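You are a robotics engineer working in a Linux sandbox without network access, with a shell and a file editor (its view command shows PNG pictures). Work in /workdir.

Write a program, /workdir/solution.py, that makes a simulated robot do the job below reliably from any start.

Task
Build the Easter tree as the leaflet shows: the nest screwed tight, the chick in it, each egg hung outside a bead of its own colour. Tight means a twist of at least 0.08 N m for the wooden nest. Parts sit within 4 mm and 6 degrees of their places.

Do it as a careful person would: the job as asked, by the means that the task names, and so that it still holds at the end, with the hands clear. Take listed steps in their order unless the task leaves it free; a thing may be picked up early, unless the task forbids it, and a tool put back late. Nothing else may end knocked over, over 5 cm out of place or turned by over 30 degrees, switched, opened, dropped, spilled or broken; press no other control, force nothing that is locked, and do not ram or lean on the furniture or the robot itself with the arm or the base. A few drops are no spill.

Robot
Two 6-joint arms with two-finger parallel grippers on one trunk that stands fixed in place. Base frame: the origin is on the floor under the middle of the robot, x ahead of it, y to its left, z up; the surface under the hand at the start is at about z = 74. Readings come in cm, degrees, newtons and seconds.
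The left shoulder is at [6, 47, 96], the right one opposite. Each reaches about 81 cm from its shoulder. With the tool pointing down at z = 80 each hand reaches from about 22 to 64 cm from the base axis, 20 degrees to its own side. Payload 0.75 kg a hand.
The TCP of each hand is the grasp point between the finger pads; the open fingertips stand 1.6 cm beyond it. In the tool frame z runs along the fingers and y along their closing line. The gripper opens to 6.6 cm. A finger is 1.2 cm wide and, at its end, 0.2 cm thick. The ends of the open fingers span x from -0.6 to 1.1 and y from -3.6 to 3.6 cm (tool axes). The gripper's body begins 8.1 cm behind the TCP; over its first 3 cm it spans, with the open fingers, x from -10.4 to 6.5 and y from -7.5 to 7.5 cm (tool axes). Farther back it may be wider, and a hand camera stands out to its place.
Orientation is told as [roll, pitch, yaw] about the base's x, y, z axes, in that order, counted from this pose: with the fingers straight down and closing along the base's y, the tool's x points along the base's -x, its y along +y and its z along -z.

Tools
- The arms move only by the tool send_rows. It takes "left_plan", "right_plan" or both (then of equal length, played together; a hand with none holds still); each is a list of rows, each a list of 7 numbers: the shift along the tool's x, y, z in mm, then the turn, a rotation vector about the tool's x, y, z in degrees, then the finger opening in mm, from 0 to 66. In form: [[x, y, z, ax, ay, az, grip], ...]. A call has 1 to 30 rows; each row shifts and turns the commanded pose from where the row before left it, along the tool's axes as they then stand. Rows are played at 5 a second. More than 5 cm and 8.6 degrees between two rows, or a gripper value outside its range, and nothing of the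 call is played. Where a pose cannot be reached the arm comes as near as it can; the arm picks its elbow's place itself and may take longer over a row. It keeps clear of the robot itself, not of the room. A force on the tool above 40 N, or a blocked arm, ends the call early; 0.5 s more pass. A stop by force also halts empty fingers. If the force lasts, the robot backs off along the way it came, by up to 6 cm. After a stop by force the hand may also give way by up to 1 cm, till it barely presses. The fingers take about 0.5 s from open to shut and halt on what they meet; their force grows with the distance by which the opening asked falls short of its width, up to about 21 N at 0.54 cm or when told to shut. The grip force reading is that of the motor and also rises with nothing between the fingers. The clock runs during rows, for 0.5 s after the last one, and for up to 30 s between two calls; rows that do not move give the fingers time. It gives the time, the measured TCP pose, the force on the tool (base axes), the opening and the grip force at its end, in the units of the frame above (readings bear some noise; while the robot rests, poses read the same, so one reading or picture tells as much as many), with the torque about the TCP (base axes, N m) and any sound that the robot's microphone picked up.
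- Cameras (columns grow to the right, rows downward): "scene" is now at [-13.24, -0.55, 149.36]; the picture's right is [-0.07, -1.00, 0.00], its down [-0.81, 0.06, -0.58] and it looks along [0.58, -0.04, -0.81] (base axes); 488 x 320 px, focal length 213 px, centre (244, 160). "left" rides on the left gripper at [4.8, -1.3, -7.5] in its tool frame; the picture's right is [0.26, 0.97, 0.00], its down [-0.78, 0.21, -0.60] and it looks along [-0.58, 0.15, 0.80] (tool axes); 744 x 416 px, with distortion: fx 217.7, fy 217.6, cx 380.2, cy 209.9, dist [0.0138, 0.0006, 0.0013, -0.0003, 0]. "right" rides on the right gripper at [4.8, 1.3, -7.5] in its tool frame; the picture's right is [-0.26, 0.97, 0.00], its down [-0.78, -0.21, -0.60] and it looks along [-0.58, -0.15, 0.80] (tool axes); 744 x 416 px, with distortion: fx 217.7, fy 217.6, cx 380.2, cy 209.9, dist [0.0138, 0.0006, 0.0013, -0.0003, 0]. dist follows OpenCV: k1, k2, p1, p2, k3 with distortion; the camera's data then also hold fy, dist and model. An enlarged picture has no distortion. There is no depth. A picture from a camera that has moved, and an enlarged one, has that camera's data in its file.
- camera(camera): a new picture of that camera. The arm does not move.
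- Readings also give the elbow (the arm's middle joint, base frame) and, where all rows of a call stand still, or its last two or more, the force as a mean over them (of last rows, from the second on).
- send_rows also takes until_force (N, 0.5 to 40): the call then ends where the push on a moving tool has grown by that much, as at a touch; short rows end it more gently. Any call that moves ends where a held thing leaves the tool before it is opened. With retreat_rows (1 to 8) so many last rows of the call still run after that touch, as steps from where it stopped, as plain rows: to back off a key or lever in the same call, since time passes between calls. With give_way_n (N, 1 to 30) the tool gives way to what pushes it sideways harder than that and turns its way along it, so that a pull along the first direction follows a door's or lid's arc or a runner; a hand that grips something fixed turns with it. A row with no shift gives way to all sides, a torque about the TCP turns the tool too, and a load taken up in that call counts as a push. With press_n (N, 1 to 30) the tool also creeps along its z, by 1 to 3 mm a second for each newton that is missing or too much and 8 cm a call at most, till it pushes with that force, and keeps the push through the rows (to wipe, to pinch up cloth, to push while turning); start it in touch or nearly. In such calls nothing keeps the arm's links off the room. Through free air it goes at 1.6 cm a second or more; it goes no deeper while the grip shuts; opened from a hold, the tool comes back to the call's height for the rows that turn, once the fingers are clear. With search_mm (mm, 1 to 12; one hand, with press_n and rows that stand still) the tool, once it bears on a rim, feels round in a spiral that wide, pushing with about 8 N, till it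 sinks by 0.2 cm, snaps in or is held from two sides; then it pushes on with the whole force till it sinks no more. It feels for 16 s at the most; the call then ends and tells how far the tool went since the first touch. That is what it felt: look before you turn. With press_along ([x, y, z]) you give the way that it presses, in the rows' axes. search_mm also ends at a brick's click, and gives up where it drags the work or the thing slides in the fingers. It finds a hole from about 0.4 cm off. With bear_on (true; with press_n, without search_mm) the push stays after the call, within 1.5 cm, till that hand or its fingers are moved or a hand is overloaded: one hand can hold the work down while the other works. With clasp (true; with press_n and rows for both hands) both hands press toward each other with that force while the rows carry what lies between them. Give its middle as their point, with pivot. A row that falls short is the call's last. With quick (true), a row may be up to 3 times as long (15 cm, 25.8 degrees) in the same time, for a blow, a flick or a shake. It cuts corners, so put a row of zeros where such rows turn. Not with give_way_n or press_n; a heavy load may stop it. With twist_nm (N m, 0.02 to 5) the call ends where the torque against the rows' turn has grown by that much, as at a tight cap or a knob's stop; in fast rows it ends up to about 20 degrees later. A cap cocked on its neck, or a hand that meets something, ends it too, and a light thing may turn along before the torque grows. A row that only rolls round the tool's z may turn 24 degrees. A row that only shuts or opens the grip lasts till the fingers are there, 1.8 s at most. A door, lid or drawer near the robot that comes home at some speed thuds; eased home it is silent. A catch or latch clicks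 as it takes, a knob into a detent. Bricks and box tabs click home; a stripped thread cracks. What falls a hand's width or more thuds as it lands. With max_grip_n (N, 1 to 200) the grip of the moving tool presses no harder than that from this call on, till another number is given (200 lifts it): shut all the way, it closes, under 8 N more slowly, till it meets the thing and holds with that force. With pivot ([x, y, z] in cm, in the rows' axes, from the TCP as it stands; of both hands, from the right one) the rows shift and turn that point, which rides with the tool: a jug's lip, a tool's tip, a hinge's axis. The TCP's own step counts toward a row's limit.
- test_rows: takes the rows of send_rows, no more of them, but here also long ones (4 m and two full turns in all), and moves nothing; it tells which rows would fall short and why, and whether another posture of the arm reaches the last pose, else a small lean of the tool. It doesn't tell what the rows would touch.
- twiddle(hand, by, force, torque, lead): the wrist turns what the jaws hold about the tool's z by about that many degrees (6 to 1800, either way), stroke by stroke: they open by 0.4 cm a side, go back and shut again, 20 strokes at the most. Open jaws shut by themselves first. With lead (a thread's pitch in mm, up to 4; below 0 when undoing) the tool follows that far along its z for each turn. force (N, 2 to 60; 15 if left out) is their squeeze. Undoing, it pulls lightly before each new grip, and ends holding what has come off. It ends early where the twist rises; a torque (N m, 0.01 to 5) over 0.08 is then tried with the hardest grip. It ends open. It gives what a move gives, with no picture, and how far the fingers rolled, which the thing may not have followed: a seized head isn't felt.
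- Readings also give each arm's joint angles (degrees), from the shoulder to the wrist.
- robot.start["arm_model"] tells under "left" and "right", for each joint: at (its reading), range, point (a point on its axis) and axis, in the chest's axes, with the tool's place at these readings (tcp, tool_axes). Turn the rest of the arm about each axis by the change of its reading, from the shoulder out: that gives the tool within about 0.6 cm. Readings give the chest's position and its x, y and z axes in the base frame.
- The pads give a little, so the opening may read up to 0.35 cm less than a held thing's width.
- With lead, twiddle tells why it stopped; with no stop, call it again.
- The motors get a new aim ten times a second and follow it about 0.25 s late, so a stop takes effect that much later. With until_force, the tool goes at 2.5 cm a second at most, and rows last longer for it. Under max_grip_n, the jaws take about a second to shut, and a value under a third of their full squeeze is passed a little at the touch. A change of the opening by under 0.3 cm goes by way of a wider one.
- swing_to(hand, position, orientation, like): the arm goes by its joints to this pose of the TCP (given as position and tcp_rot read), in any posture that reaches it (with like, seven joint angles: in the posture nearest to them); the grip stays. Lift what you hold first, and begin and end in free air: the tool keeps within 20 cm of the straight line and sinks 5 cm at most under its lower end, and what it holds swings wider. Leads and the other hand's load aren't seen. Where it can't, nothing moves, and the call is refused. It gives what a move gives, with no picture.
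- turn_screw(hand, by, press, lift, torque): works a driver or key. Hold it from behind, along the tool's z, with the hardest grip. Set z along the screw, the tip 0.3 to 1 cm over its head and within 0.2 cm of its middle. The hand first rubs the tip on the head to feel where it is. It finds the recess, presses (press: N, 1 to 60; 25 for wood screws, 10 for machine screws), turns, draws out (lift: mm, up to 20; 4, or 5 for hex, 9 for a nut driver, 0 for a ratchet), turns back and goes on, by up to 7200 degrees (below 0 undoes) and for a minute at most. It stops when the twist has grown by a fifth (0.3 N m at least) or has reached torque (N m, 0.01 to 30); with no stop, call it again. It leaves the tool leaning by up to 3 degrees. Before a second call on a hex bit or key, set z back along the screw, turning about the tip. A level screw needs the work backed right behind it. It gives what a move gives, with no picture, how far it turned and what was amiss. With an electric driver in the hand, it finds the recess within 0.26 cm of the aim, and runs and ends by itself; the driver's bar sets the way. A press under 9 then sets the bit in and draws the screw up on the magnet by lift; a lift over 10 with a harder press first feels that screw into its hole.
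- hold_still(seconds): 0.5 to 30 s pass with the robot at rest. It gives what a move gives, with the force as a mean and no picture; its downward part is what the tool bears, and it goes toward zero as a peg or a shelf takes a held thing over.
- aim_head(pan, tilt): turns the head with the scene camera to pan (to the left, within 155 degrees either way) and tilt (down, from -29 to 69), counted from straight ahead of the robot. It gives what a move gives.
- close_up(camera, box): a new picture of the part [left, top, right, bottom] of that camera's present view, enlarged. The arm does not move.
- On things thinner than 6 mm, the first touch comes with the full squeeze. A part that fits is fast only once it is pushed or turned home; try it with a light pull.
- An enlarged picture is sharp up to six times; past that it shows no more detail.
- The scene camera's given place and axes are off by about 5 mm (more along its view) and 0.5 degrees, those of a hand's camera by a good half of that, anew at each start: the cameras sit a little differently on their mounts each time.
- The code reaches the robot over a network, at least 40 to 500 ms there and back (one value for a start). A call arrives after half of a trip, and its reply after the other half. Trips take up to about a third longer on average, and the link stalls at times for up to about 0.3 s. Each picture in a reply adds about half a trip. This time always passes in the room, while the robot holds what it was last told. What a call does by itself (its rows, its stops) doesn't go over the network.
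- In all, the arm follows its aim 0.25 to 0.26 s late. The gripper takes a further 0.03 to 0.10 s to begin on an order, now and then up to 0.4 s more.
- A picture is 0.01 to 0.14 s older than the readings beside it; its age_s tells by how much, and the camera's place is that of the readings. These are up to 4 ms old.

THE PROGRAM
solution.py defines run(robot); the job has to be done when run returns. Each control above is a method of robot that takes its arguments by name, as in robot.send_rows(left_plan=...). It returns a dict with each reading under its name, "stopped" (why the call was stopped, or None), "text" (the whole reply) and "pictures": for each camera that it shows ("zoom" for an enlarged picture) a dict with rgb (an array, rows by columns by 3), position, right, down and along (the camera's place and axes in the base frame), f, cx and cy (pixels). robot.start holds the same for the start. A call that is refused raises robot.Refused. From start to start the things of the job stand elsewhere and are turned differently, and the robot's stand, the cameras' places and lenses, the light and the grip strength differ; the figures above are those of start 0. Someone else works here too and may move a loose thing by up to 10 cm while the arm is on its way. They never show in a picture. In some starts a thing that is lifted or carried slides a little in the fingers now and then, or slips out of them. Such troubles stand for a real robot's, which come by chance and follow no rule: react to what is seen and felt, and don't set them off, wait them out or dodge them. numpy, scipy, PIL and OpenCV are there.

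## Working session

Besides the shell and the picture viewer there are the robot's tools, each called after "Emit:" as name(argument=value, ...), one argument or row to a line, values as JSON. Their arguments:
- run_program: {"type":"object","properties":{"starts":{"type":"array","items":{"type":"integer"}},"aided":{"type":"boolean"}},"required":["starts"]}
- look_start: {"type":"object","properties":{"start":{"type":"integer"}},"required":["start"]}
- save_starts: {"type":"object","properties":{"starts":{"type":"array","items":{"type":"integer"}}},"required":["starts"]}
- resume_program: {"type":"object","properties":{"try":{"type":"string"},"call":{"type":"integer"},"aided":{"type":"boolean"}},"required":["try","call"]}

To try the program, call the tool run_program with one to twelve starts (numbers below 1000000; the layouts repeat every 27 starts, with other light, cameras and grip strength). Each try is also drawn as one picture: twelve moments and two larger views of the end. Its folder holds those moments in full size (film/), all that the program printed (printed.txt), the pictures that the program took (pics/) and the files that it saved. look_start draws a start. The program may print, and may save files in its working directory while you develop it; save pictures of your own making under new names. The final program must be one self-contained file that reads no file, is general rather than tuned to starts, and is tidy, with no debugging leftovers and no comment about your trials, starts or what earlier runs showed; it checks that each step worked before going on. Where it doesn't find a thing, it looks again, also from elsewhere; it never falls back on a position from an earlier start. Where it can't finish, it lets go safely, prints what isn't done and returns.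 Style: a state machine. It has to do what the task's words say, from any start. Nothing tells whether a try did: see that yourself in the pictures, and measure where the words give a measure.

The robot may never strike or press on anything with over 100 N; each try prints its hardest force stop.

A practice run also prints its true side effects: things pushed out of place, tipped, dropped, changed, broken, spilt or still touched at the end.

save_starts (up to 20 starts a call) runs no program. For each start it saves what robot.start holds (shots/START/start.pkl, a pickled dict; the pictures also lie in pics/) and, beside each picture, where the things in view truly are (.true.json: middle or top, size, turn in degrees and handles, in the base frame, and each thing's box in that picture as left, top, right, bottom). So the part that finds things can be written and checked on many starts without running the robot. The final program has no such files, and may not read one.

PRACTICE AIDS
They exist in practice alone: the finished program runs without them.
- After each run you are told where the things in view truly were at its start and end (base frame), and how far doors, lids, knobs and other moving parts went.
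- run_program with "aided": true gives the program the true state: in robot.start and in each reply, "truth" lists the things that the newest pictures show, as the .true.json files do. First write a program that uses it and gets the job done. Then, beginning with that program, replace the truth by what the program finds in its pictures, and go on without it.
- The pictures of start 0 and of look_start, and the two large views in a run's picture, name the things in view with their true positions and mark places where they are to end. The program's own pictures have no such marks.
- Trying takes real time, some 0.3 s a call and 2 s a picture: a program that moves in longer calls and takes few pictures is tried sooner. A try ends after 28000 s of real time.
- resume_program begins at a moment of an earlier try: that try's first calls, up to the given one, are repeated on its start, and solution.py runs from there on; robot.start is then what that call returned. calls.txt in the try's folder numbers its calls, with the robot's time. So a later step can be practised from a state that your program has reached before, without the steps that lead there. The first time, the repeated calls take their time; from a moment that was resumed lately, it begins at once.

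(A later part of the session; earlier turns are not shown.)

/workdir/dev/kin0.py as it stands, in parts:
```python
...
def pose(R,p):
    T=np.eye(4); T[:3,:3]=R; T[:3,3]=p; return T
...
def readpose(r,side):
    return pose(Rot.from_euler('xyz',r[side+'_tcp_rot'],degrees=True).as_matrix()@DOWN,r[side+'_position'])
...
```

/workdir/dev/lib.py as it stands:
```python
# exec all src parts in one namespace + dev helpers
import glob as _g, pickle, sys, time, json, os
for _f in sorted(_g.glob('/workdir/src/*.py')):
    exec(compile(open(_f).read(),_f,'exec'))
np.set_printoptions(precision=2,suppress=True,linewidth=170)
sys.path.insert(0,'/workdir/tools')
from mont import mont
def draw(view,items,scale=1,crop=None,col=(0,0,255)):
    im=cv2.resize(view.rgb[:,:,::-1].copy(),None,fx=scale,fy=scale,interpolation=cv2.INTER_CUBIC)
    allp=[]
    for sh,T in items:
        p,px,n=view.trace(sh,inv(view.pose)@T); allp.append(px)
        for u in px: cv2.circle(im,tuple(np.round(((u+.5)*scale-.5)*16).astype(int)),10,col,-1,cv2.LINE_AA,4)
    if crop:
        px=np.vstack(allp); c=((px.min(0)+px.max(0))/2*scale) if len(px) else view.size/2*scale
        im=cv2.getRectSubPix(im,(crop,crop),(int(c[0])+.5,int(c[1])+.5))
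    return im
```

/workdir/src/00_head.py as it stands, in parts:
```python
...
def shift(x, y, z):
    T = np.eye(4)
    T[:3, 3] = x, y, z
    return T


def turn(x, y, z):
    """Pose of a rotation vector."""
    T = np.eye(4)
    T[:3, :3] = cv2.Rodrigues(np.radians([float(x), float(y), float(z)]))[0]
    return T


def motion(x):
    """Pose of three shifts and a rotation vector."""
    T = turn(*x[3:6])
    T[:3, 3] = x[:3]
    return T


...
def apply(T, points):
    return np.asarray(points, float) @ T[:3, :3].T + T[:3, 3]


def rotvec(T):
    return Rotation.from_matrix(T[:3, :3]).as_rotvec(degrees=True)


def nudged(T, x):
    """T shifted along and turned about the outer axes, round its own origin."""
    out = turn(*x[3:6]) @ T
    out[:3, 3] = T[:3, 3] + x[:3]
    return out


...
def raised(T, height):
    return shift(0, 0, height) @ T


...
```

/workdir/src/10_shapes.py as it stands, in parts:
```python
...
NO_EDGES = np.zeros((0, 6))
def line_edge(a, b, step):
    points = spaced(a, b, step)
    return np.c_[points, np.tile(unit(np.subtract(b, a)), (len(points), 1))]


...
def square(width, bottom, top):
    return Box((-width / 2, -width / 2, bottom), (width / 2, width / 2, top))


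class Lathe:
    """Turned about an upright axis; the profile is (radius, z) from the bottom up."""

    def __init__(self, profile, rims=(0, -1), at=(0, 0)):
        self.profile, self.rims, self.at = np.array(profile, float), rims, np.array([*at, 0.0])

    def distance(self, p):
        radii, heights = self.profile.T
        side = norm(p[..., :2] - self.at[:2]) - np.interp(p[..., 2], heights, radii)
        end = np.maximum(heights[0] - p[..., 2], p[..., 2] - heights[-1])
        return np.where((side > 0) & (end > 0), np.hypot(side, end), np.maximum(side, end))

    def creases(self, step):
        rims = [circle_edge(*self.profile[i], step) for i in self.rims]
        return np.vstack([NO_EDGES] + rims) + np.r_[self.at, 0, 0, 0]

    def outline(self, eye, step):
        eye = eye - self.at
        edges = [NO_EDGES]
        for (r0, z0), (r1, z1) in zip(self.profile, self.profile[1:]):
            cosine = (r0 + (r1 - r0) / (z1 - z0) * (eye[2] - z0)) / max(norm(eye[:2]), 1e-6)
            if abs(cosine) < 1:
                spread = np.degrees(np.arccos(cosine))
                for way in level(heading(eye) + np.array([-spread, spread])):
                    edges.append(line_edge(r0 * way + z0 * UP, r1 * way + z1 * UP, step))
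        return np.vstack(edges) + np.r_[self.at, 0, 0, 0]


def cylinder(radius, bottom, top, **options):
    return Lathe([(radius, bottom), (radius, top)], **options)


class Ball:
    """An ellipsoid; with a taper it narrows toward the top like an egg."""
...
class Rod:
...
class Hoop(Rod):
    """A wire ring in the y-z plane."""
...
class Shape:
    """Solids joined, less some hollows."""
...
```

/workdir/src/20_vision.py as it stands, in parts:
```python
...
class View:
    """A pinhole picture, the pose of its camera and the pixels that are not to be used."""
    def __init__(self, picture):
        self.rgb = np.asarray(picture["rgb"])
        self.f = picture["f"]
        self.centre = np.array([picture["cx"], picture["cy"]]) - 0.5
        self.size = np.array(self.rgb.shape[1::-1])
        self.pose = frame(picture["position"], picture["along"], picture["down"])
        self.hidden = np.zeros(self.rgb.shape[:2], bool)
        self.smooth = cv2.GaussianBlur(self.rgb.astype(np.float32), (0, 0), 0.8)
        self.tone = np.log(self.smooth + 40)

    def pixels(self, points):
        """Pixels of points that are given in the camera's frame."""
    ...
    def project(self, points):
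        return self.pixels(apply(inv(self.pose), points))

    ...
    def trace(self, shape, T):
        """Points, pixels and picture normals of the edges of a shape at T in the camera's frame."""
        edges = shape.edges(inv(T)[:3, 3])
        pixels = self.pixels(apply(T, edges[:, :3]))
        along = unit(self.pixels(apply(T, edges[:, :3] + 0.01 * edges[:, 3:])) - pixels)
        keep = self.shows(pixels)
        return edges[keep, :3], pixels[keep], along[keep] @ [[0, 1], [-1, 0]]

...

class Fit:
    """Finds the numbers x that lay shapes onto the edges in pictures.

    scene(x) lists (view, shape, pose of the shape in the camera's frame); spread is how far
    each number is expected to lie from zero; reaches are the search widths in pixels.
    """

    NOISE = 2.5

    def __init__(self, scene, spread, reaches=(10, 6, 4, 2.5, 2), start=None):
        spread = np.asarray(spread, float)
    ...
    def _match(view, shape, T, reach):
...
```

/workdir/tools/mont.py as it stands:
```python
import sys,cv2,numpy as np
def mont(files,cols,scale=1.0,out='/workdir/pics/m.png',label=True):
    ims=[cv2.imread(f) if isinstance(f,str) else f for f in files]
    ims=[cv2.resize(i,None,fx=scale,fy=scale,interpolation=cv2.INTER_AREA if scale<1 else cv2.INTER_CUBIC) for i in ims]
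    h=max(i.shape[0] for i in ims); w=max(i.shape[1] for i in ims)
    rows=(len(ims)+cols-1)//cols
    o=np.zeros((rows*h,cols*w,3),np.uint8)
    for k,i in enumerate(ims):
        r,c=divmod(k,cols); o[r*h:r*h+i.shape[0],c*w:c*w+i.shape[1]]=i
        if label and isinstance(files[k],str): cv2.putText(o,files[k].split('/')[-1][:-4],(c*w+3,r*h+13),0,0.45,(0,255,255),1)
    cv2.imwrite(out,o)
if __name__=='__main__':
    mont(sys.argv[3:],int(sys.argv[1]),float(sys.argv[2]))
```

View /workdir/pics/m.png

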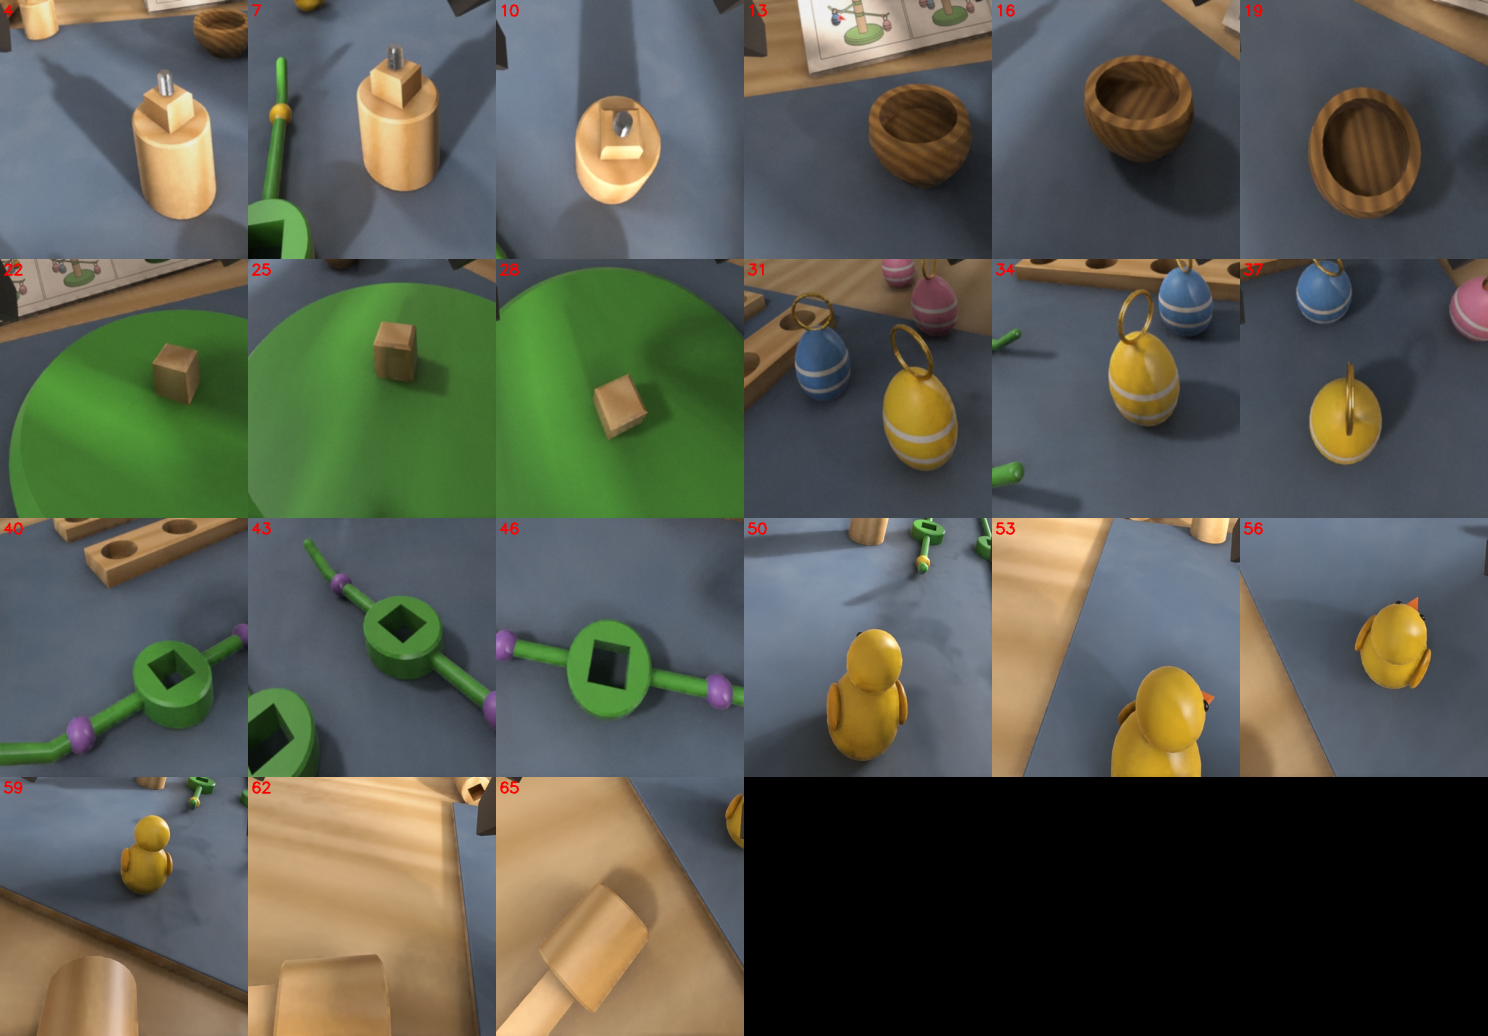

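```bash
cd /workdir; python3 - <<'EOF'
s=open('src/20_vision.py').read()
s=s.replace('''        self.tone = np.log(self.smooth + 40)
''','''        self.tone = np.log(self.smooth + 40)
        self._responses = {}
''')
s=s.replace('''

class Fit:''','''
    def responses(self, cell):
        """For eight directions, how clear an edge there is in or beside each cell of pixels."""
        if cell not in self._responses:
            gx, gy = (cv2.Sobel(self.tone, cv2.CV_32F, k, 1 - k, scale=0.125) for k in (1, 0))
            xx, xy, yy = (cv2.GaussianBlur((a * b).sum(2), (0, 0), 0.8)
                          for a, b in ((gx, gx), (gx, gy), (gy, gy)))
            strength = np.sqrt(np.hypot(xx - yy, 2 * xy))
            strength = np.maximum(strength - 0.8 * cv2.GaussianBlur(np.minimum(strength, 0.03), (0, 0), 4), 0)
            clear = strength ** 2 / (strength ** 2 + 0.025 ** 2) * ~self.hidden
            maps = []
            for k in range(8):
                agree = np.clip(2 * np.cos(np.arctan2(2 * xy, xx - yy) - k * np.pi / 4) - 0.85, 0, 1)
                wide = cv2.dilate((clear * agree).astype(np.float32), np.ones((cell | 1,) * 2))
                wide = cv2.GaussianBlur(wide[::cell, ::cell], (0, 0), 0.55)
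                maps.append(wide - 0.5 * cv2.GaussianBlur(wide, (0, 0), 5))
            self._responses[cell] = np.array(maps)
        return self._responses[cell]

    def agreement(self, pixels, normals, cell):
        """How well edges (along the last axis but one) agree with the picture, about 0 to 1."""
        maps = self.responses(cell)
        bins = np.round(np.arctan2(normals[..., 1], normals[..., 0]) * 8 / np.pi).astype(int) % 8
        at = np.round(pixels / cell).astype(int)
        near = np.clip(at, 0, np.array(maps.shape[:0:-1]) - 1)
        return (maps[bins, near[..., 1], near[..., 0]] * np.all(at == near, -1)).mean(-1)

    def slide(self, shape, T, shifts, cell):
        """The agreement of a shape at the pose T (base frame) for each of some shifts."""
        points, pixels, normals = self.trace(shape, inv(self.pose) @ T)
        if len(points) < 12:
            return np.zeros(len(shifts))
        some = slice(None, None, len(points) // 100 + 1)
        moved = self.project(apply(T, points[some]) + shifts[:, None])
        return self.agreement(moved, normals[some], cell)


class Fit:''')
open('src/20_vision.py','w').write(s)
s=open('src/10_shapes.py').read()
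s=s.replace('''

class Lathe:''','''

class Peg:
    """An upright square peg with a chamfer round its top."""

    def __init__(self, bottom, top, half=0.7, inset=0.1, drop=0.2):
        self.box = square(2 * half, bottom, top)
        self.levels = [(half, bottom), (half, top - drop), (half - inset, top)]

    def distance(self, p):
        halves, heights = zip(*self.levels)
        side = np.abs(p[..., :2]).max(-1) - np.interp(p[..., 2], heights, halves)
        return np.maximum(self.box.distance(p), side)

    def creases(self, step):
        foot, neck, top = ([(x * half, y * half, z) for x, y in ((1, 1), (1, -1), (-1, -1), (-1, 1))]
                           for half, z in self.levels)
        lines = [(ring[i - 1], ring[i]) for ring in (foot, top) for i in range(4)]
        return np.vstack([line_edge(a, b, min(step, 0.15)) for a, b in lines + list(zip(foot, neck))])

    def outline(self, eye, step):
        return NO_EDGES


class Lathe:''')
open('src/10_shapes.py','w').write(s)
EOF
cat > /tmp/meas.py <<'EOF'
import sys; sys.path.insert(0,'/workdir/dev')
from lib import *
L=pickle.load(open('runs/011_start22/log.pkl','rb'))
L0=[e for e in pickle.load(open('runs/007_start0/log.pkl','rb')) if e.get('box')==[250,130,510,276]]
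def br(p,half=7.45):
    s=[Lathe([(1.6,0),(1.6,p['h']-.1),(p['rt'],p['h'])],rims=(0,2))]
    for k in (1,-1):
        s+=[Rod((k*1.5,0,p['z']),(k*(half-p['knee']),0,p['z']),p['r']),Rod((k*(half-p['knee']),0,p['z']),(k*(half-p['tip']),0,p['zt']),p['r']),Ball((k*(half-p['tip']),0,p['zt']),p['r']),Ball((k*(half-p['bead']),0,p['z']),p['rb'])]
    return Shape(s,[square(p['hole'],0,p['h'])],step=.15)
def peg(p,a,b): return Peg(a,b,p['half'],p['ins'],p['drop'])
PG=dict(half=.7,ins=.1,drop=.2)
M={
'stud':(lambda p:Shape([cylinder(1.6,0,p['h']),peg(p,p['h'],p['h2']),cylinder(p['rs'],p['h2'],p['h3'])],step=.15),dict(h=3.4,h2=4.6,h3=5.45,rs=.3,**PG),[L[i] for i in (4,7,10)],(39.3,-3.6,74.6,132)),
'long':(lambda p:Shape([cylinder(1.6,0,p['h']),peg(p,p['h'],p['h2'])],step=.15),dict(h=6.5,h2=9.3,**PG),L0[0:3],(32.6,-13.4,74.6,-16)),
'short':(lambda p:Shape([cylinder(1.6,0,p['h']),peg(p,p['h'],p['h2'])],step=.15),dict(h=3.4,h2=6.2,**PG),L0[3:6],(42.1,2,74.6,161)),
'base':(lambda p:Shape([Lathe([(7,0),(7,p['a']),(p['r'],p['h'])],rims=(0,1,2)),peg(p,p['h'],p['h2'])],step=.3),dict(a=1.5,r=6.6,h=1.8,h2=3.2,**PG),L0[6:9]+[L[i] for i in (21,24,27,22,25,28)],None),
'nest':(lambda p:Shape([Lathe([(p['r0'],0),(p['r1'],.6),(p['r2'],1.2),(2.1,p['z3']),(p['r4'],p['h'])])],[cylinder(p['ri'],p['f'],p['h'])],step=.15),dict(r0=1.2,r1=1.7,r2=2.,z3=1.8,r4=2.05,h=2.4,ri=1.6,f=1.1),[L[i] for i in (13,16,19)],(50.2,-7.9,74.6,0)),
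'egg':(lambda p:Shape([Ball((0,0,p['c']),(1.5,1.5,p['c']),p['t']),Hoop(p['hz'],p['sp'],p['w'])],step=.15),dict(c=2.,t=.1,hz=5.05,sp=1.05,w=.1),[L[i] for i in (31,34,37)],(32.7,-51.7,74.6,159)),
'branch':(br,dict(h=1.4,rt=1.5,z=.7,knee=2.3,r=.3,tip=.3,zt=1.9,bead=3.4,rb=.55,hole=1.5),[L[i] for i in (40,43,46,39,42,45)],(34,-37,74.6,90)),
'chick':(lambda p:Shape([Ball((0,0,p['c']),(p['a'],p['a'],p['cz'])),Ball((p['hx'],0,p['hz']),p['hr'])]+[Ball((p['wx'],k*(1.6-p['wb']),p['wz']),(p['wa'],p['wb'],p['wc'])) for k in (1,-1)],step=.15),dict(c=1.3,cz=1.4,a=1.35,hx=.2,hz=3.35,hr=.95,wx=-.1,wz=1.7,wa=.8,wb=.25,wc=.5),[L[i] for i in (50,53,56,59)],(35.5,12.6,74.6,25)),
}
def place(v,sh,T,yaws):
    g=np.arange(-2,2.01,.1); S=np.array([(a,b,0) for a in g for b in g]); best=[]
    for y in yaws:
      for dz in (-.6,0,.6):
        U=raised(T,dz)@turn(0,0,y); s=v.slide(sh,U,S,4); best.append((s.max(),y,shift(*S[s.argmax()])@U))
    b=max(best,key=lambda k:k[0]); return b[2],b[1]
ims=[]
for name in sys.argv[1:]:
    mk,p,E,at=M[name]; V=[View(e['pic']) for e in E]; Ts=[]
    for i,v in enumerate(V):
        v.hidden=cv2.dilate(cv2.morphologyEx(((v.smooth.max(2)<75)&(np.ptp(v.smooth,axis=2)<9)).astype(np.uint8),cv2.MORPH_OPEN,np.ones((25,25))),np.ones((5,5)))>0 if v.f<250 else v.hidden
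        a=at or (46,-12 if i<3 else -22,74.6,45)
        T,y=place(v,mk(p),shift(*a[:3])@turn(0,0,a[3]),(0,90,180,270) if name in('egg','chick') else (0,)); Ts.append(T)
    def cost(p,re,keep=False):
        sh=mk(p); c=0
        for i,v in enumerate(V):
            T=Ts[i]; F=Fit(lambda x:[(v,sh,inv(v.pose)@nudged(T,x))],[.5,.5,.5,1,1,1],re); c+=F.support
            if keep: Ts[i]=nudged(T,F.x)
        return c/len(V)
    for d in (.1,.1,.05,.05,.025,.025):
        cost(p,(8,5,3),True); c0=cost(p,(4,2))
        for k in p:
            for s in (1,-1):
                q=dict(p); q[k]=round(p[k]+s*d,3)
                if k in('drop','w') and q[k]<=0.01: continue
                c=cost(q,(4,2))
                if c>c0: p,c0=q,c; break
    cost(p,(4,2),True)
    print(name,y,round(c0,2),p)
    ims+=[draw(v,[(mk(p),T)],1.2,400)[::-1,::-1] for v,T in list(zip(V,Ts))[:2]]
mont(ims,4,.9,out=f'pics/m_{sys.argv[1]}.png')
EOF
export OMP_NUM_THREADS=1 OPENBLAS_NUM_THREADS=1; time (python3 /tmp/meas.py stud long short base & python3 /tmp/meas.py nest egg branch chick; wait); python3 tools/mont.py 1 1 pics/m_stud.png pics/m_nest.png
```

```text
stud 0 0.44 {'h': 3.35, 'h2': 4.475, 'h3': 5.4, 'rs': 0.25, 'half': 0.7, 'ins': 0.225, 'drop': 0.3}
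long 0 0.81 {'h': 6.4, 'h2': 9.3, 'half': 0.7, 'ins': 0.1, 'drop': 0.125}
short 0 0.81 {'h': 3.275, 'h2': 6.225, 'half': 0.7, 'ins': 0.1, 'drop': 0.15}
base 0 0.56 {'a': 1.4, 'r': 6.525, 'h': 1.875, 'h2': 3.0, 'half': 0.7, 'ins': 0.15, 'drop': 0.4}
nest 0 0.7 {'r0': 1.1, 'r1': 1.75, 'r2': 1.95, 'z3': 1.675, 'r4': 2.05, 'h': 2.55, 'ri': 1.6, 'f': 1.225}
egg 270 0.61 {'c': 2.0, 't': 0.1, 'hz': 5.125, 'sp': 0.975, 'w': 0.1}
branch 0 0.45 {'h': 1.4, 'rt': 1.6, 'z': 0.7, 'knee': 2.45, 'r': 0.2, 'tip': 0.3, 'zt': 1.875, 'bead': 3.6, 'rb': 0.3, 'hole': 1.425}
chick 270 0.77 {'c': 1.2, 'cz': 1.6, 'a': 1.425, 'hx': 0.15, 'hz': 3.475, 'hr': 1.05, 'wx': -0.1, 'wz': 1.625, 'wa': 0.775, 'wb': 0.4, 'wc': 0.6}
real	0m15.849s
user	0m25.804s
sys	0m0.521s
```

View /workdir/pics/m.png

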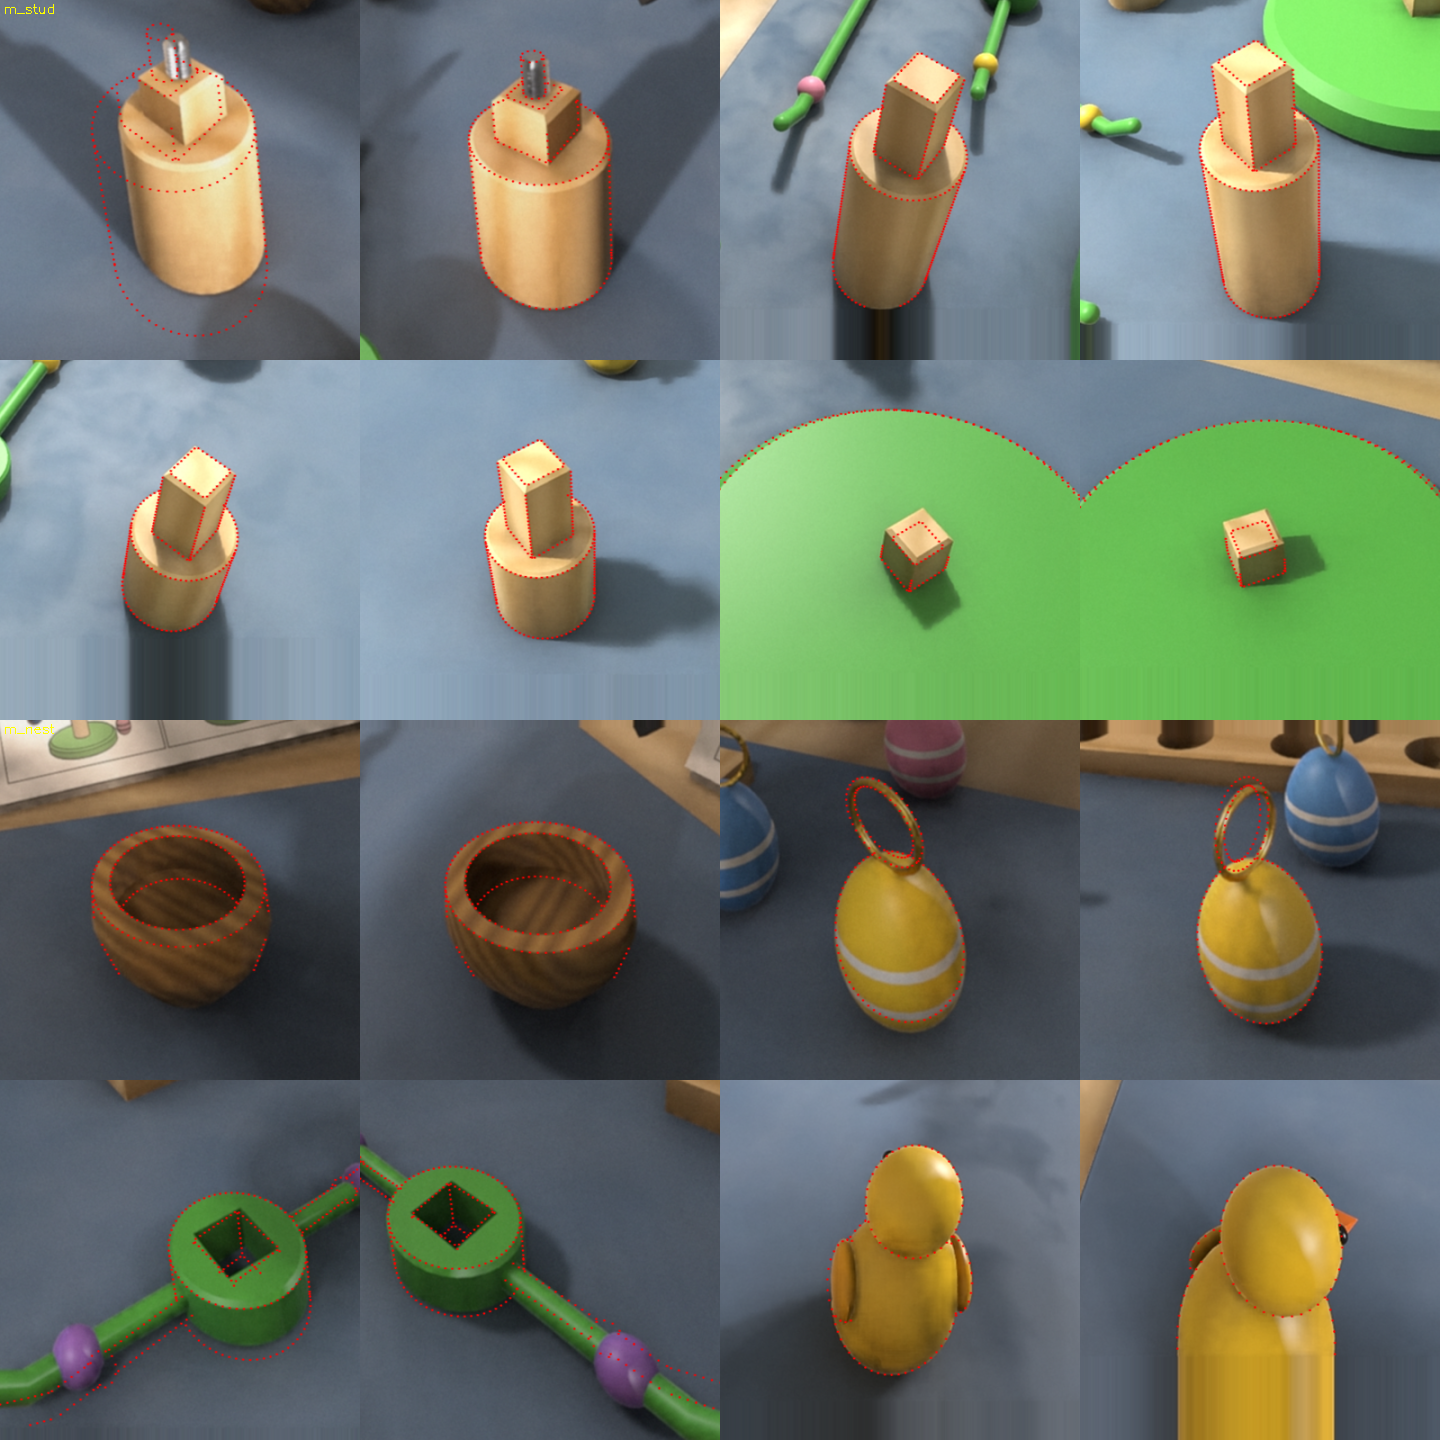

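```bash
cd /workdir; python3 - <<'EOF'
s=open('/tmp/meas.py').read()
a=s.index("    def cost("); b=s.index("    ims+=[draw")
s=s[:a]+'''    keys=list(p); p0=dict(p)
    for re in (24,16,12,8,6,5,4,3,3,2.5):
        sh=mk(p); Ms=[]; sup=[]
        for i,v in enumerate(V):
            T=Ts[i]; rr=re if v.f>300 else max(2,re/2); F=Fit(lambda x:[(v,sh,inv(v.pose)@nudged(T,x))],[2,2,2,4,4,10],(rr,rr)); Ts[i]=nudged(T,F.x); sup.append(F.support)
            Ms.append(Fit._match(v,sh,inv(v.pose)@Ts[i],rr))
        if re>16: continue
        def res(x):
            sh=mk({k:p[k]+d for k,d in zip(keys,x)}); r=[]
            for i,v in enumerate(V):
                T=inv(v.pose)@nudged(Ts[i],x[len(keys)+6*i:][:6]); P,px,n=v.trace(sh,T); P0,f,n0,w=Ms[i]
                d,j=cKDTree(np.c_[P,.3*n[:,0]**2,.6*n[:,0]*n[:,1]]).query(np.c_[P0,.3*n0[:,0]**2,.6*n0[:,0]*n0[:,1]])
                r.append(((px[j]-f)*n[j]).sum(1)*np.sign((n[j]*n0).sum(1))*np.sqrt(w)*(d<.25))
            return np.concatenate(r)
        N=len(keys)+6*len(V); r0=res(np.zeros(N)); J=np.stack([(res(e*.01)-r0)/.01 for e in np.eye(N)],1); J[np.abs(J)>200]=0
        sig=np.r_[[.15]*len(keys),[.5,.5,.5,.5,.5,2]*len(V)]; x0=np.r_[[p[k]-p0[k] for k in keys],np.zeros(6*len(V))]; x=np.zeros(N)
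        for _ in range(4):
            w=1/(1+((r0+J@x)/(re*.5))**2)**2/4
            x=-np.linalg.solve((J.T*w)@J+np.diag(sig**-2),(J.T*w)@r0+x0/sig**2)
        p={k:round(float(p[k]+d),3) for k,d in zip(keys,x)}; Ts=[nudged(T,x[len(keys)+6*i:][:6]) for i,T in enumerate(Ts)]
    print(name,y,np.array(sup),p)
'''+s[b:]
s=s.replace("dict(h=3.4,h2=4.6,h3=5.45,rs=.3,**PG)","dict(h=3.4,h2=4.65,h3=5.45,rs=.25,half=.7,ins=.05,drop=.05)").replace("a=1.5,r=6.6,h=1.8,h2=3.2","a=1.6,r=6.5,h=2.,h2=3.4").replace("knee=2.3,r=.3,tip=.3,zt=1.9,bead=3.4,rb=.55","knee=2.3,r=.35,tip=.35,zt=1.85,bead=3.45,rb=.55").replace("for dz in (-.6,0,.6)","for dz in (-1.2,-.6,0,.6,1.2)")
s=s.replace("cylinder(1.6,0,p['h'])","cylinder(1.6,.05,p['h']-.05)").replace("[:2]]","[1:2]]").replace("mont(ims,4,.9","mont(ims,4,.95")
open('/tmp/meas.py','w').write(s)
EOF
export OMP_NUM_THREADS=1 OPENBLAS_NUM_THREADS=1; time (python3 /tmp/meas.py stud long short base & python3 /tmp/meas.py nest egg branch chick; wait); python3 tools/mont.py 1 1 pics/m_stud.png pics/m_nest.png
```

```text
stud 0 [0.72 0.69 0.74] {'h': 3.288, 'h2': 4.475, 'h3': 5.289, 'rs': 0.298, 'half': 0.7, 'ins': 0.115, 'drop': 0.05}
long 0 [0.84 0.84 0.87] {'h': 6.485, 'h2': 9.217, 'half': 0.698, 'ins': -0.007, 'drop': 0.2}
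short 0 [0.86 0.83 0.86] {'h': 3.374, 'h2': 6.129, 'half': 0.696, 'ins': -0.008, 'drop': 0.2}
base 0 [0.79 0.82 0.76 0.77 0.74 0.66 0.82 0.81 0.68] {'a': 1.561, 'r': 6.502, 'h': 2.068, 'h2': 3.554, 'half': 0.705, 'ins': -0.011, 'drop': 0.2}
nest 0 [0.77 0.8  0.77] {'r0': 1.316, 'r1': 1.728, 'r2': 2.125, 'z3': 1.733, 'r4': 2.026, 'h': 2.303, 'ri': 1.594, 'f': 1.302}
egg 270 [0.74 0.83 0.75] {'c': 2.05, 't': 0.089, 'hz': 5.066, 'sp': 1.04, 'w': 0.089}
branch 0 [0.44 0.44 0.41 0.57 0.51 0.64] {'h': 1.034, 'rt': 1.616, 'z': 0.43, 'knee': 2.297, 'r': 0.21, 'tip': 0.442, 'zt': 1.792, 'bead': 3.236, 'rb': 0.536, 'hole': 1.381}
chick 270 [0.78 0.83 0.82 0.81] {'c': 1.189, 'cz': 1.593, 'a': 1.489, 'hx': 0.177, 'hz': 3.531, 'hr': 1.097, 'wx': -0.118, 'wz': 1.666, 'wa': 0.826, 'wb': 0.261, 'wc': 0.568}
real	0m21.649s
user	0m39.152s
sys	0m0.480s
```

View /workdir/pics/m.png

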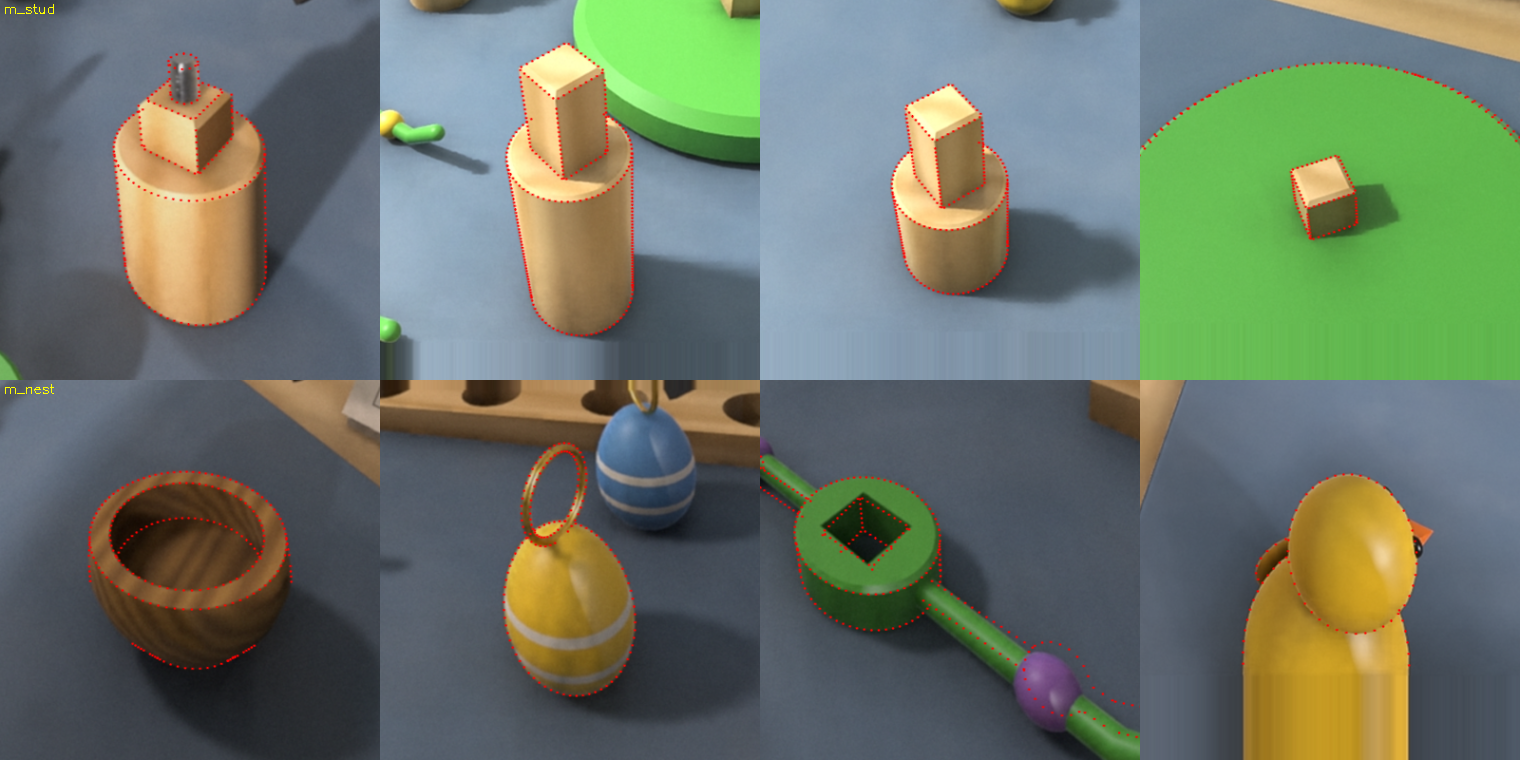

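```bash
cd /workdir; python3 - <<'EOF'
s=open('/tmp/meas.py').read()
s=s.replace("dict(h=1.4,rt=1.5,z=.7,knee=2.3,r=.35,tip=.35,zt=1.85,bead=3.45,rb=.55,hole=1.5),[L[i] for i in (40,43,46,39,42,45)],(34,-37,74.6,90)),","dict(h=1.2,rt=1.5,z=.6,knee=2.2,r=.3,tip=.3,zt=1.8,bead=3.45,rb=.55,hole=1.5),[L[i] for i in (40,43,46,39,42,45)],(34,-37,74.6,90)),\n'b2':(br,dict(h=1.2,rt=1.5,z=.6,knee=2.2,r=.3,tip=.3,zt=1.8,bead=3.45,rb=.55,hole=1.5),L0[9:12],(34,-27,74.6,90)),")
s=s.replace("(0,90,180,270) if name in('egg','chick') else (0,)","(0,90,180,270) if name in('egg','chick') else (-6,-4.5,-3,-1.5,0,1.5,3,4.5,6)").replace("[1:2]]","[:4]]").replace("1.2,400","1.1,500").replace("4,.95","4,.75")
open('/tmp/meas.py','w').write(s)
EOF
python3 /tmp/meas.py branch b2
cat > /tmp/a.py <<'EOF'
import sys; sys.path.insert(0,'/workdir/dev')
from lib import *
import kin0
L=pickle.load(open('runs/007_start0/log.pkl','rb'))
ims=[]
for side in ('right','left'):
  E=[e for e in L if e.get('cam')==side][:8]
  for e in (E[0],E[3]):
    v=View(e['pic']); M=kin0.readpose(e['r'],side); v.pose=inv(M)@v.pose; g=e['r'][side+'_grip_width']/2
    im=cv2.convertScaleAbs(v.rgb[:,:,::-1],alpha=1.5)
    for s in (1,-1):
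        inner=[(2.9,0,-8),(2.9,0,-5.4),(.4,0,1.6),(-.4,0,1.6),(-2.9,0,-5.4),(-2.9,0,-8)]
        outer=[(2.9,2.6,-8),(2.9,2.6,-5),(.4,.2,1.6),(-.4,.2,1.6),(-2.9,2.6,-5),(-2.9,2.6,-8)]
        for P,c in ((inner,(0,0,255)),(outer,(0,255,0))):
            P=(np.array(P)+[0,g,0])*[1,s,1]; cv2.polylines(im,[np.clip(v.project(P),-3000,3000).astype(int)],False,c,1)
    ims.append(im)
  print(side,v.pose.round(4).tolist())
mont(ims,2)
EOF
python3 /tmp/a.py
```

```text
branch -6 [0.67 0.64 0.76 0.72 0.68 0.78] {'h': 1.02, 'rt': 1.613, 'z': 0.53, 'knee': 2.042, 'r': 0.291, 'tip': 0.374, 'zt': 1.683, 'bead': 3.224, 'rb': 0.55, 'hole': 1.407}
b2 1.5 [0.78 0.75 0.75] {'h': 1.107, 'rt': 1.568, 'z': 0.583, 'knee': 2.064, 'r': 0.299, 'tip': 0.387, 'zt': 1.812, 'bead': 3.214, 'rb': 0.547, 'hole': 1.42}
right [[-0.2576, -0.7752, -0.5769, 4.8119], [0.9662, -0.2069, -0.1534, 1.2074], [-0.0004, -0.5969, 0.8023, -7.3158], [0.0, 0.0, 0.0, 1.0]]
left [[0.2549, -0.7756, -0.5775, 4.8681], [0.967, 0.2047, 0.1518, -1.2723], [0.0005, -0.5971, 0.8022, -7.4333], [0.0, 0.0, 0.0, 1.0]]
```

View /workdir/pics/m.png

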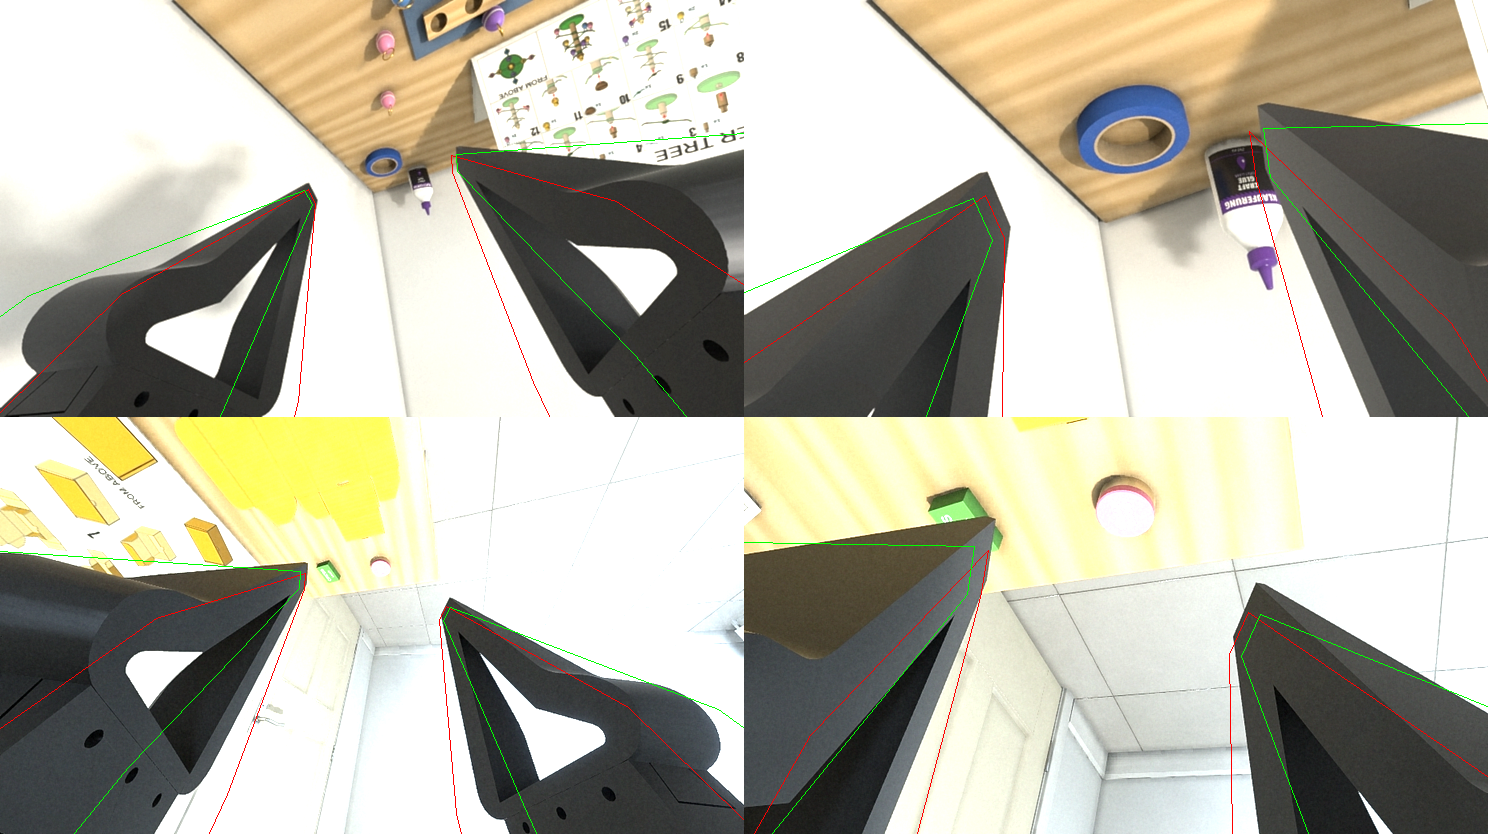

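```bash
cd /workdir; cat > /tmp/a.py <<'EOF'
import sys; sys.path.insert(0,'/workdir/dev')
from lib import *
import kin0
for side in ('right','left'):
  A=[];tips=[]; acc=0
  for s in range(29):
    d=pickle.load(open(f'shots/{s}/start.pkl','rb')); v=View(d['pictures'][side]); C=inv(kin0.readpose(d,side))@v.pose
    A.append(np.r_[C[:3,3],rotvec(C)]); acc=acc+v.rgb/29
  print(side,np.mean(A,0),np.std(A,0))
  cv2.imwrite(f'/tmp/{side}.png',cv2.resize(acc[120:230,270:500,::-1].astype(np.uint8),None,fx=3,fy=3))
mont(['/tmp/right.png','/tmp/left.png'],2)
# leaflet corners from the scene pictures
for s,c in ((2,(40.5,-12)),(8,(40.5,-7)),(11,(40.5,-12)),(18,(40.5,-12)),(26,(45.5,-12)),(24,(40.5,-12))):
    d=pickle.load(open(f'shots/{s}/start.pkl','rb')); v=View(d['pictures']['scene'])
    MAT=Shape([Box((-16.5,-39,-.001),(16.5,39,0))],step=1); Tm=shift(*c,74.6)
    F=Fit(lambda x:[(v,MAT,inv(v.pose@motion(x))@Tm)],[.5,.5,.7,.5,.5,.5],(8,4,2,2)); v.pose=v.pose@motion(F.x)
    LF=Shape([Box((0,-21,0),(.001,21,29.7))],step=1); best=None
    for lean in (10,15,20,25):
      for dy in (-3,0,3):
        P=lambda x:shift(c[0]+21+x[0],c[1]+x[1],74)@turn(0,0,x[2])@turn(0,x[3],0)
        G=Fit(lambda x:[(v,LF,inv(v.pose)@P(x))],[5,5,5,30],(8,6,4,2,2),start=[0,dy,0,lean])
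        if best is None or G.support>best.support: best=G
    print(s,F.x,best.x,best.support)
EOF
python3 /tmp/a.py
```

```text
right [  4.82   1.27  -7.37 -25.68 -33.38 100.79] [0.06 0.06 0.02 0.07 0.06 0.05]
left [  4.82  -1.28  -7.42 -31.14 -23.97  72.44] [0.05 0.05 0.02 0.07 0.05 0.05]
2 [-0.07 -0.23 -0.82 -0.12  0.06  0.11] [ 2.33  0.85 -3.86 25.68] 0.7518265667080571
8 [ 0.04 -0.29  0.14 -0.01  0.07  0.12] [-0.53 -1.62  3.08 27.16] 0.7483249470365053
11 [ 0.05 -0.39  1.14  0.11  0.16 -0.4 ] [ 1.68  2.89  3.69 26.23] 0.7814206767471148
18 [-0.16  0.04  0.31 -0.28 -0.3   0.11] [ 0.98 -0.91  0.31 27.13] 0.8117714987692414
26 [ 0.01 -0.39 -0.8   0.52 -0.   -0.31] [ 1.17  3.28 -8.97 25.89] 0.7679659608482058
24 [-0.03 -0.59  0.34  0.26  0.13 -0.18] [ 1.46 -0.1  -5.37 26.8 ] 0.7805720175197215
```

View /workdir/pics/m.png

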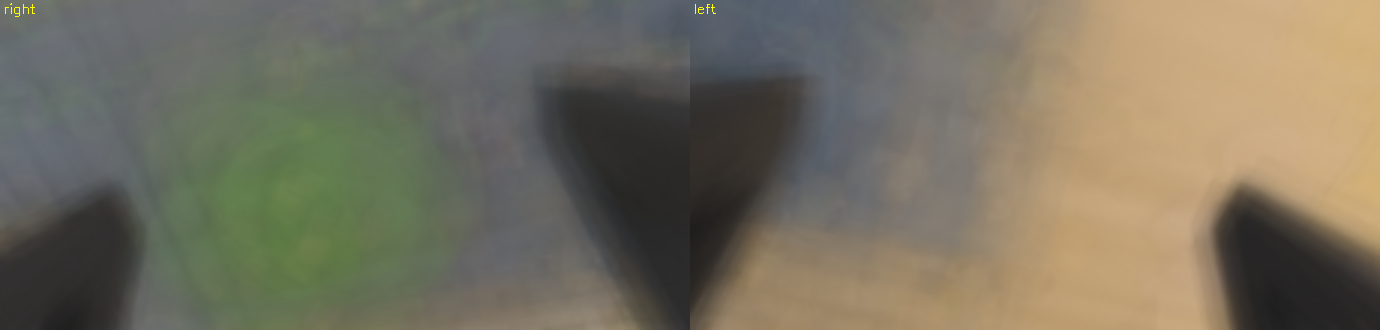

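```bash
cd /workdir; python3 - <<'EOF'
s=open('src/10_shapes.py').read()
a=s.index("class Peg:"); b=s.index("class Lathe:")
s=s[:a]+'''class Wedge:
    """A box that narrows along z; each section is (z, low x, high x, low y, high y)."""

    def __init__(self, sections):
        self.sections = np.array(sections, float)
        self.corners = np.array([[(x0, y0, z), (x0, y1, z), (x1, y1, z), (x1, y0, z)]
                                 for z, x0, x1, y0, y1 in sections])

    def distance(self, p):
        heights = self.sections[:, 0]
        x0, x1, y0, y1 = (np.interp(p[..., 2], heights, column) for column in self.sections.T[1:])
        x, y, z = np.moveaxis(p, -1, 0)
        return np.max([x0 - x, x - x1, y0 - y, y - y1, heights[0] - z, z - heights[-1]], 0)

    def creases(self, step):
        root, tip = self.corners[-2:]
        lines = list(zip(root, tip)) + list(zip(tip, np.roll(tip, 1, 0)))
        return np.vstack([line_edge(a, b, step) for a, b in lines])

    def outline(self, eye, step):
        return NO_EDGES


'''+s[b:]
open('src/10_shapes.py','w').write(s)
EOF
cat > /tmp/a.py <<'EOF'
import sys; sys.path.insert(0,'/workdir/dev')
from lib import *
import kin0
L=pickle.load(open('runs/007_start0/log.pkl','rb'))
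def fingers(p,g):
    S=[(-2.,p[0],p[1],p[2],p[3]),(p[8],p[4],p[5],p[6],p[7])]; h=g/2
    return Shape([Wedge([(z,a,b,h+c,h+d) for z,a,b,c,d in S]),Wedge([(z,a,b,-h-d,-h-c) for z,a,b,c,d in S])],step=.1)
p=np.array([-1.3,1.85,.2,1.5,-.15,.65,0,.15,1.6]); p0=p.copy()
D=[]
for k,side in enumerate(('right','left')):
  for e in [e for e in L if e.get('cam')==side][:6]:
    v=View(e['pic']); D.append((k,v,inv(kin0.readpose(e['r'],side))@v.pose,e['r'][side+'_grip_width']))
  for s in range(1,29):
    d=pickle.load(open(f'shots/{s}/start.pkl','rb')); v=View(d['pictures'][side]); D.append((k+2*s,v,inv(kin0.readpose(d,side))@v.pose,6.6))
X={k:np.zeros(6) for k,*_ in D}
for it,re in enumerate((14,10,6,4,3,3,2,2,2,2)):
    H=np.eye(9)/.3**2; b=(p-p0)/.3**2; sup=[]
    for k in X:
        G=[d for d in D if d[0]==k]; sh=[fingers(p,d[3]) for d in G]
        F=Fit(lambda x:[(v,s,inv(nudged(C,x))) for (_,v,C,g),s in zip(G,sh)],[.15,.15,.15,.3,.3,.3],(re,re),start=X[k]); X[k]=F.x; sup.append(F.support)
        if k>13: continue
        for (_,v,C,g),s in zip(G,sh):
            T=inv(nudged(C,F.x)); P0,f,n0,w=Fit._match(v,s,T,re)
            def res(p):
                E=fingers(p,g).creases; d,j=cKDTree(E[:,:3]).query(P0); P=E[j,:3]+E[j,3:]*((P0-E[j,:3])*E[j,3:]).sum(1)[:,None]
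                return ((v.pixels(apply(T,P))-f)*n0).sum(1)
            r=res(p); J=np.stack([(res(p+e*.005)-r)/.005 for e in np.eye(9)],1); J[np.abs(J)>150]=0; w=w/(1+(r/re*2)**2)**2/4
            H+=(J.T*w)@J; b+=(J.T*w)@r
    p=p-np.linalg.solve(H,b); m=np.median(list(X.values()),0); p[[0,1,4,5]]-=m[0]; p[8]-=m[2]
print(p.round(3).tolist(),np.median(list(X.values()),0),np.std(list(X.values()),0),X[0],X[1],np.mean(sup))
ims=[]
for k,v,C,g in [D[1],D[5]]:
    v.pose=nudged(C,X[k]); ims.append(draw(v,[(fingers(p,g),np.eye(4))]))
mont(ims,2,.9)
EOF
time python3 /tmp/a.py
```

```text
[-1.369, 1.923, 0.32, 1.007, -0.189, 0.865, 0.006, -0.08, 1.613] [-0.   -0.01 -0.01 -0.    0.02 -0.03] [0.17 0.14 0.17 0.08 0.1  0.12] [-0.01 -0.09 -0.05  0.05  0.25  0.4 ] [ 0.02 -0.06 -0.2  -0.18 -0.07 -0.19] 0.6341644572755878
real	0m6.304s
user	0m5.671s
sys	0m0.774s
```

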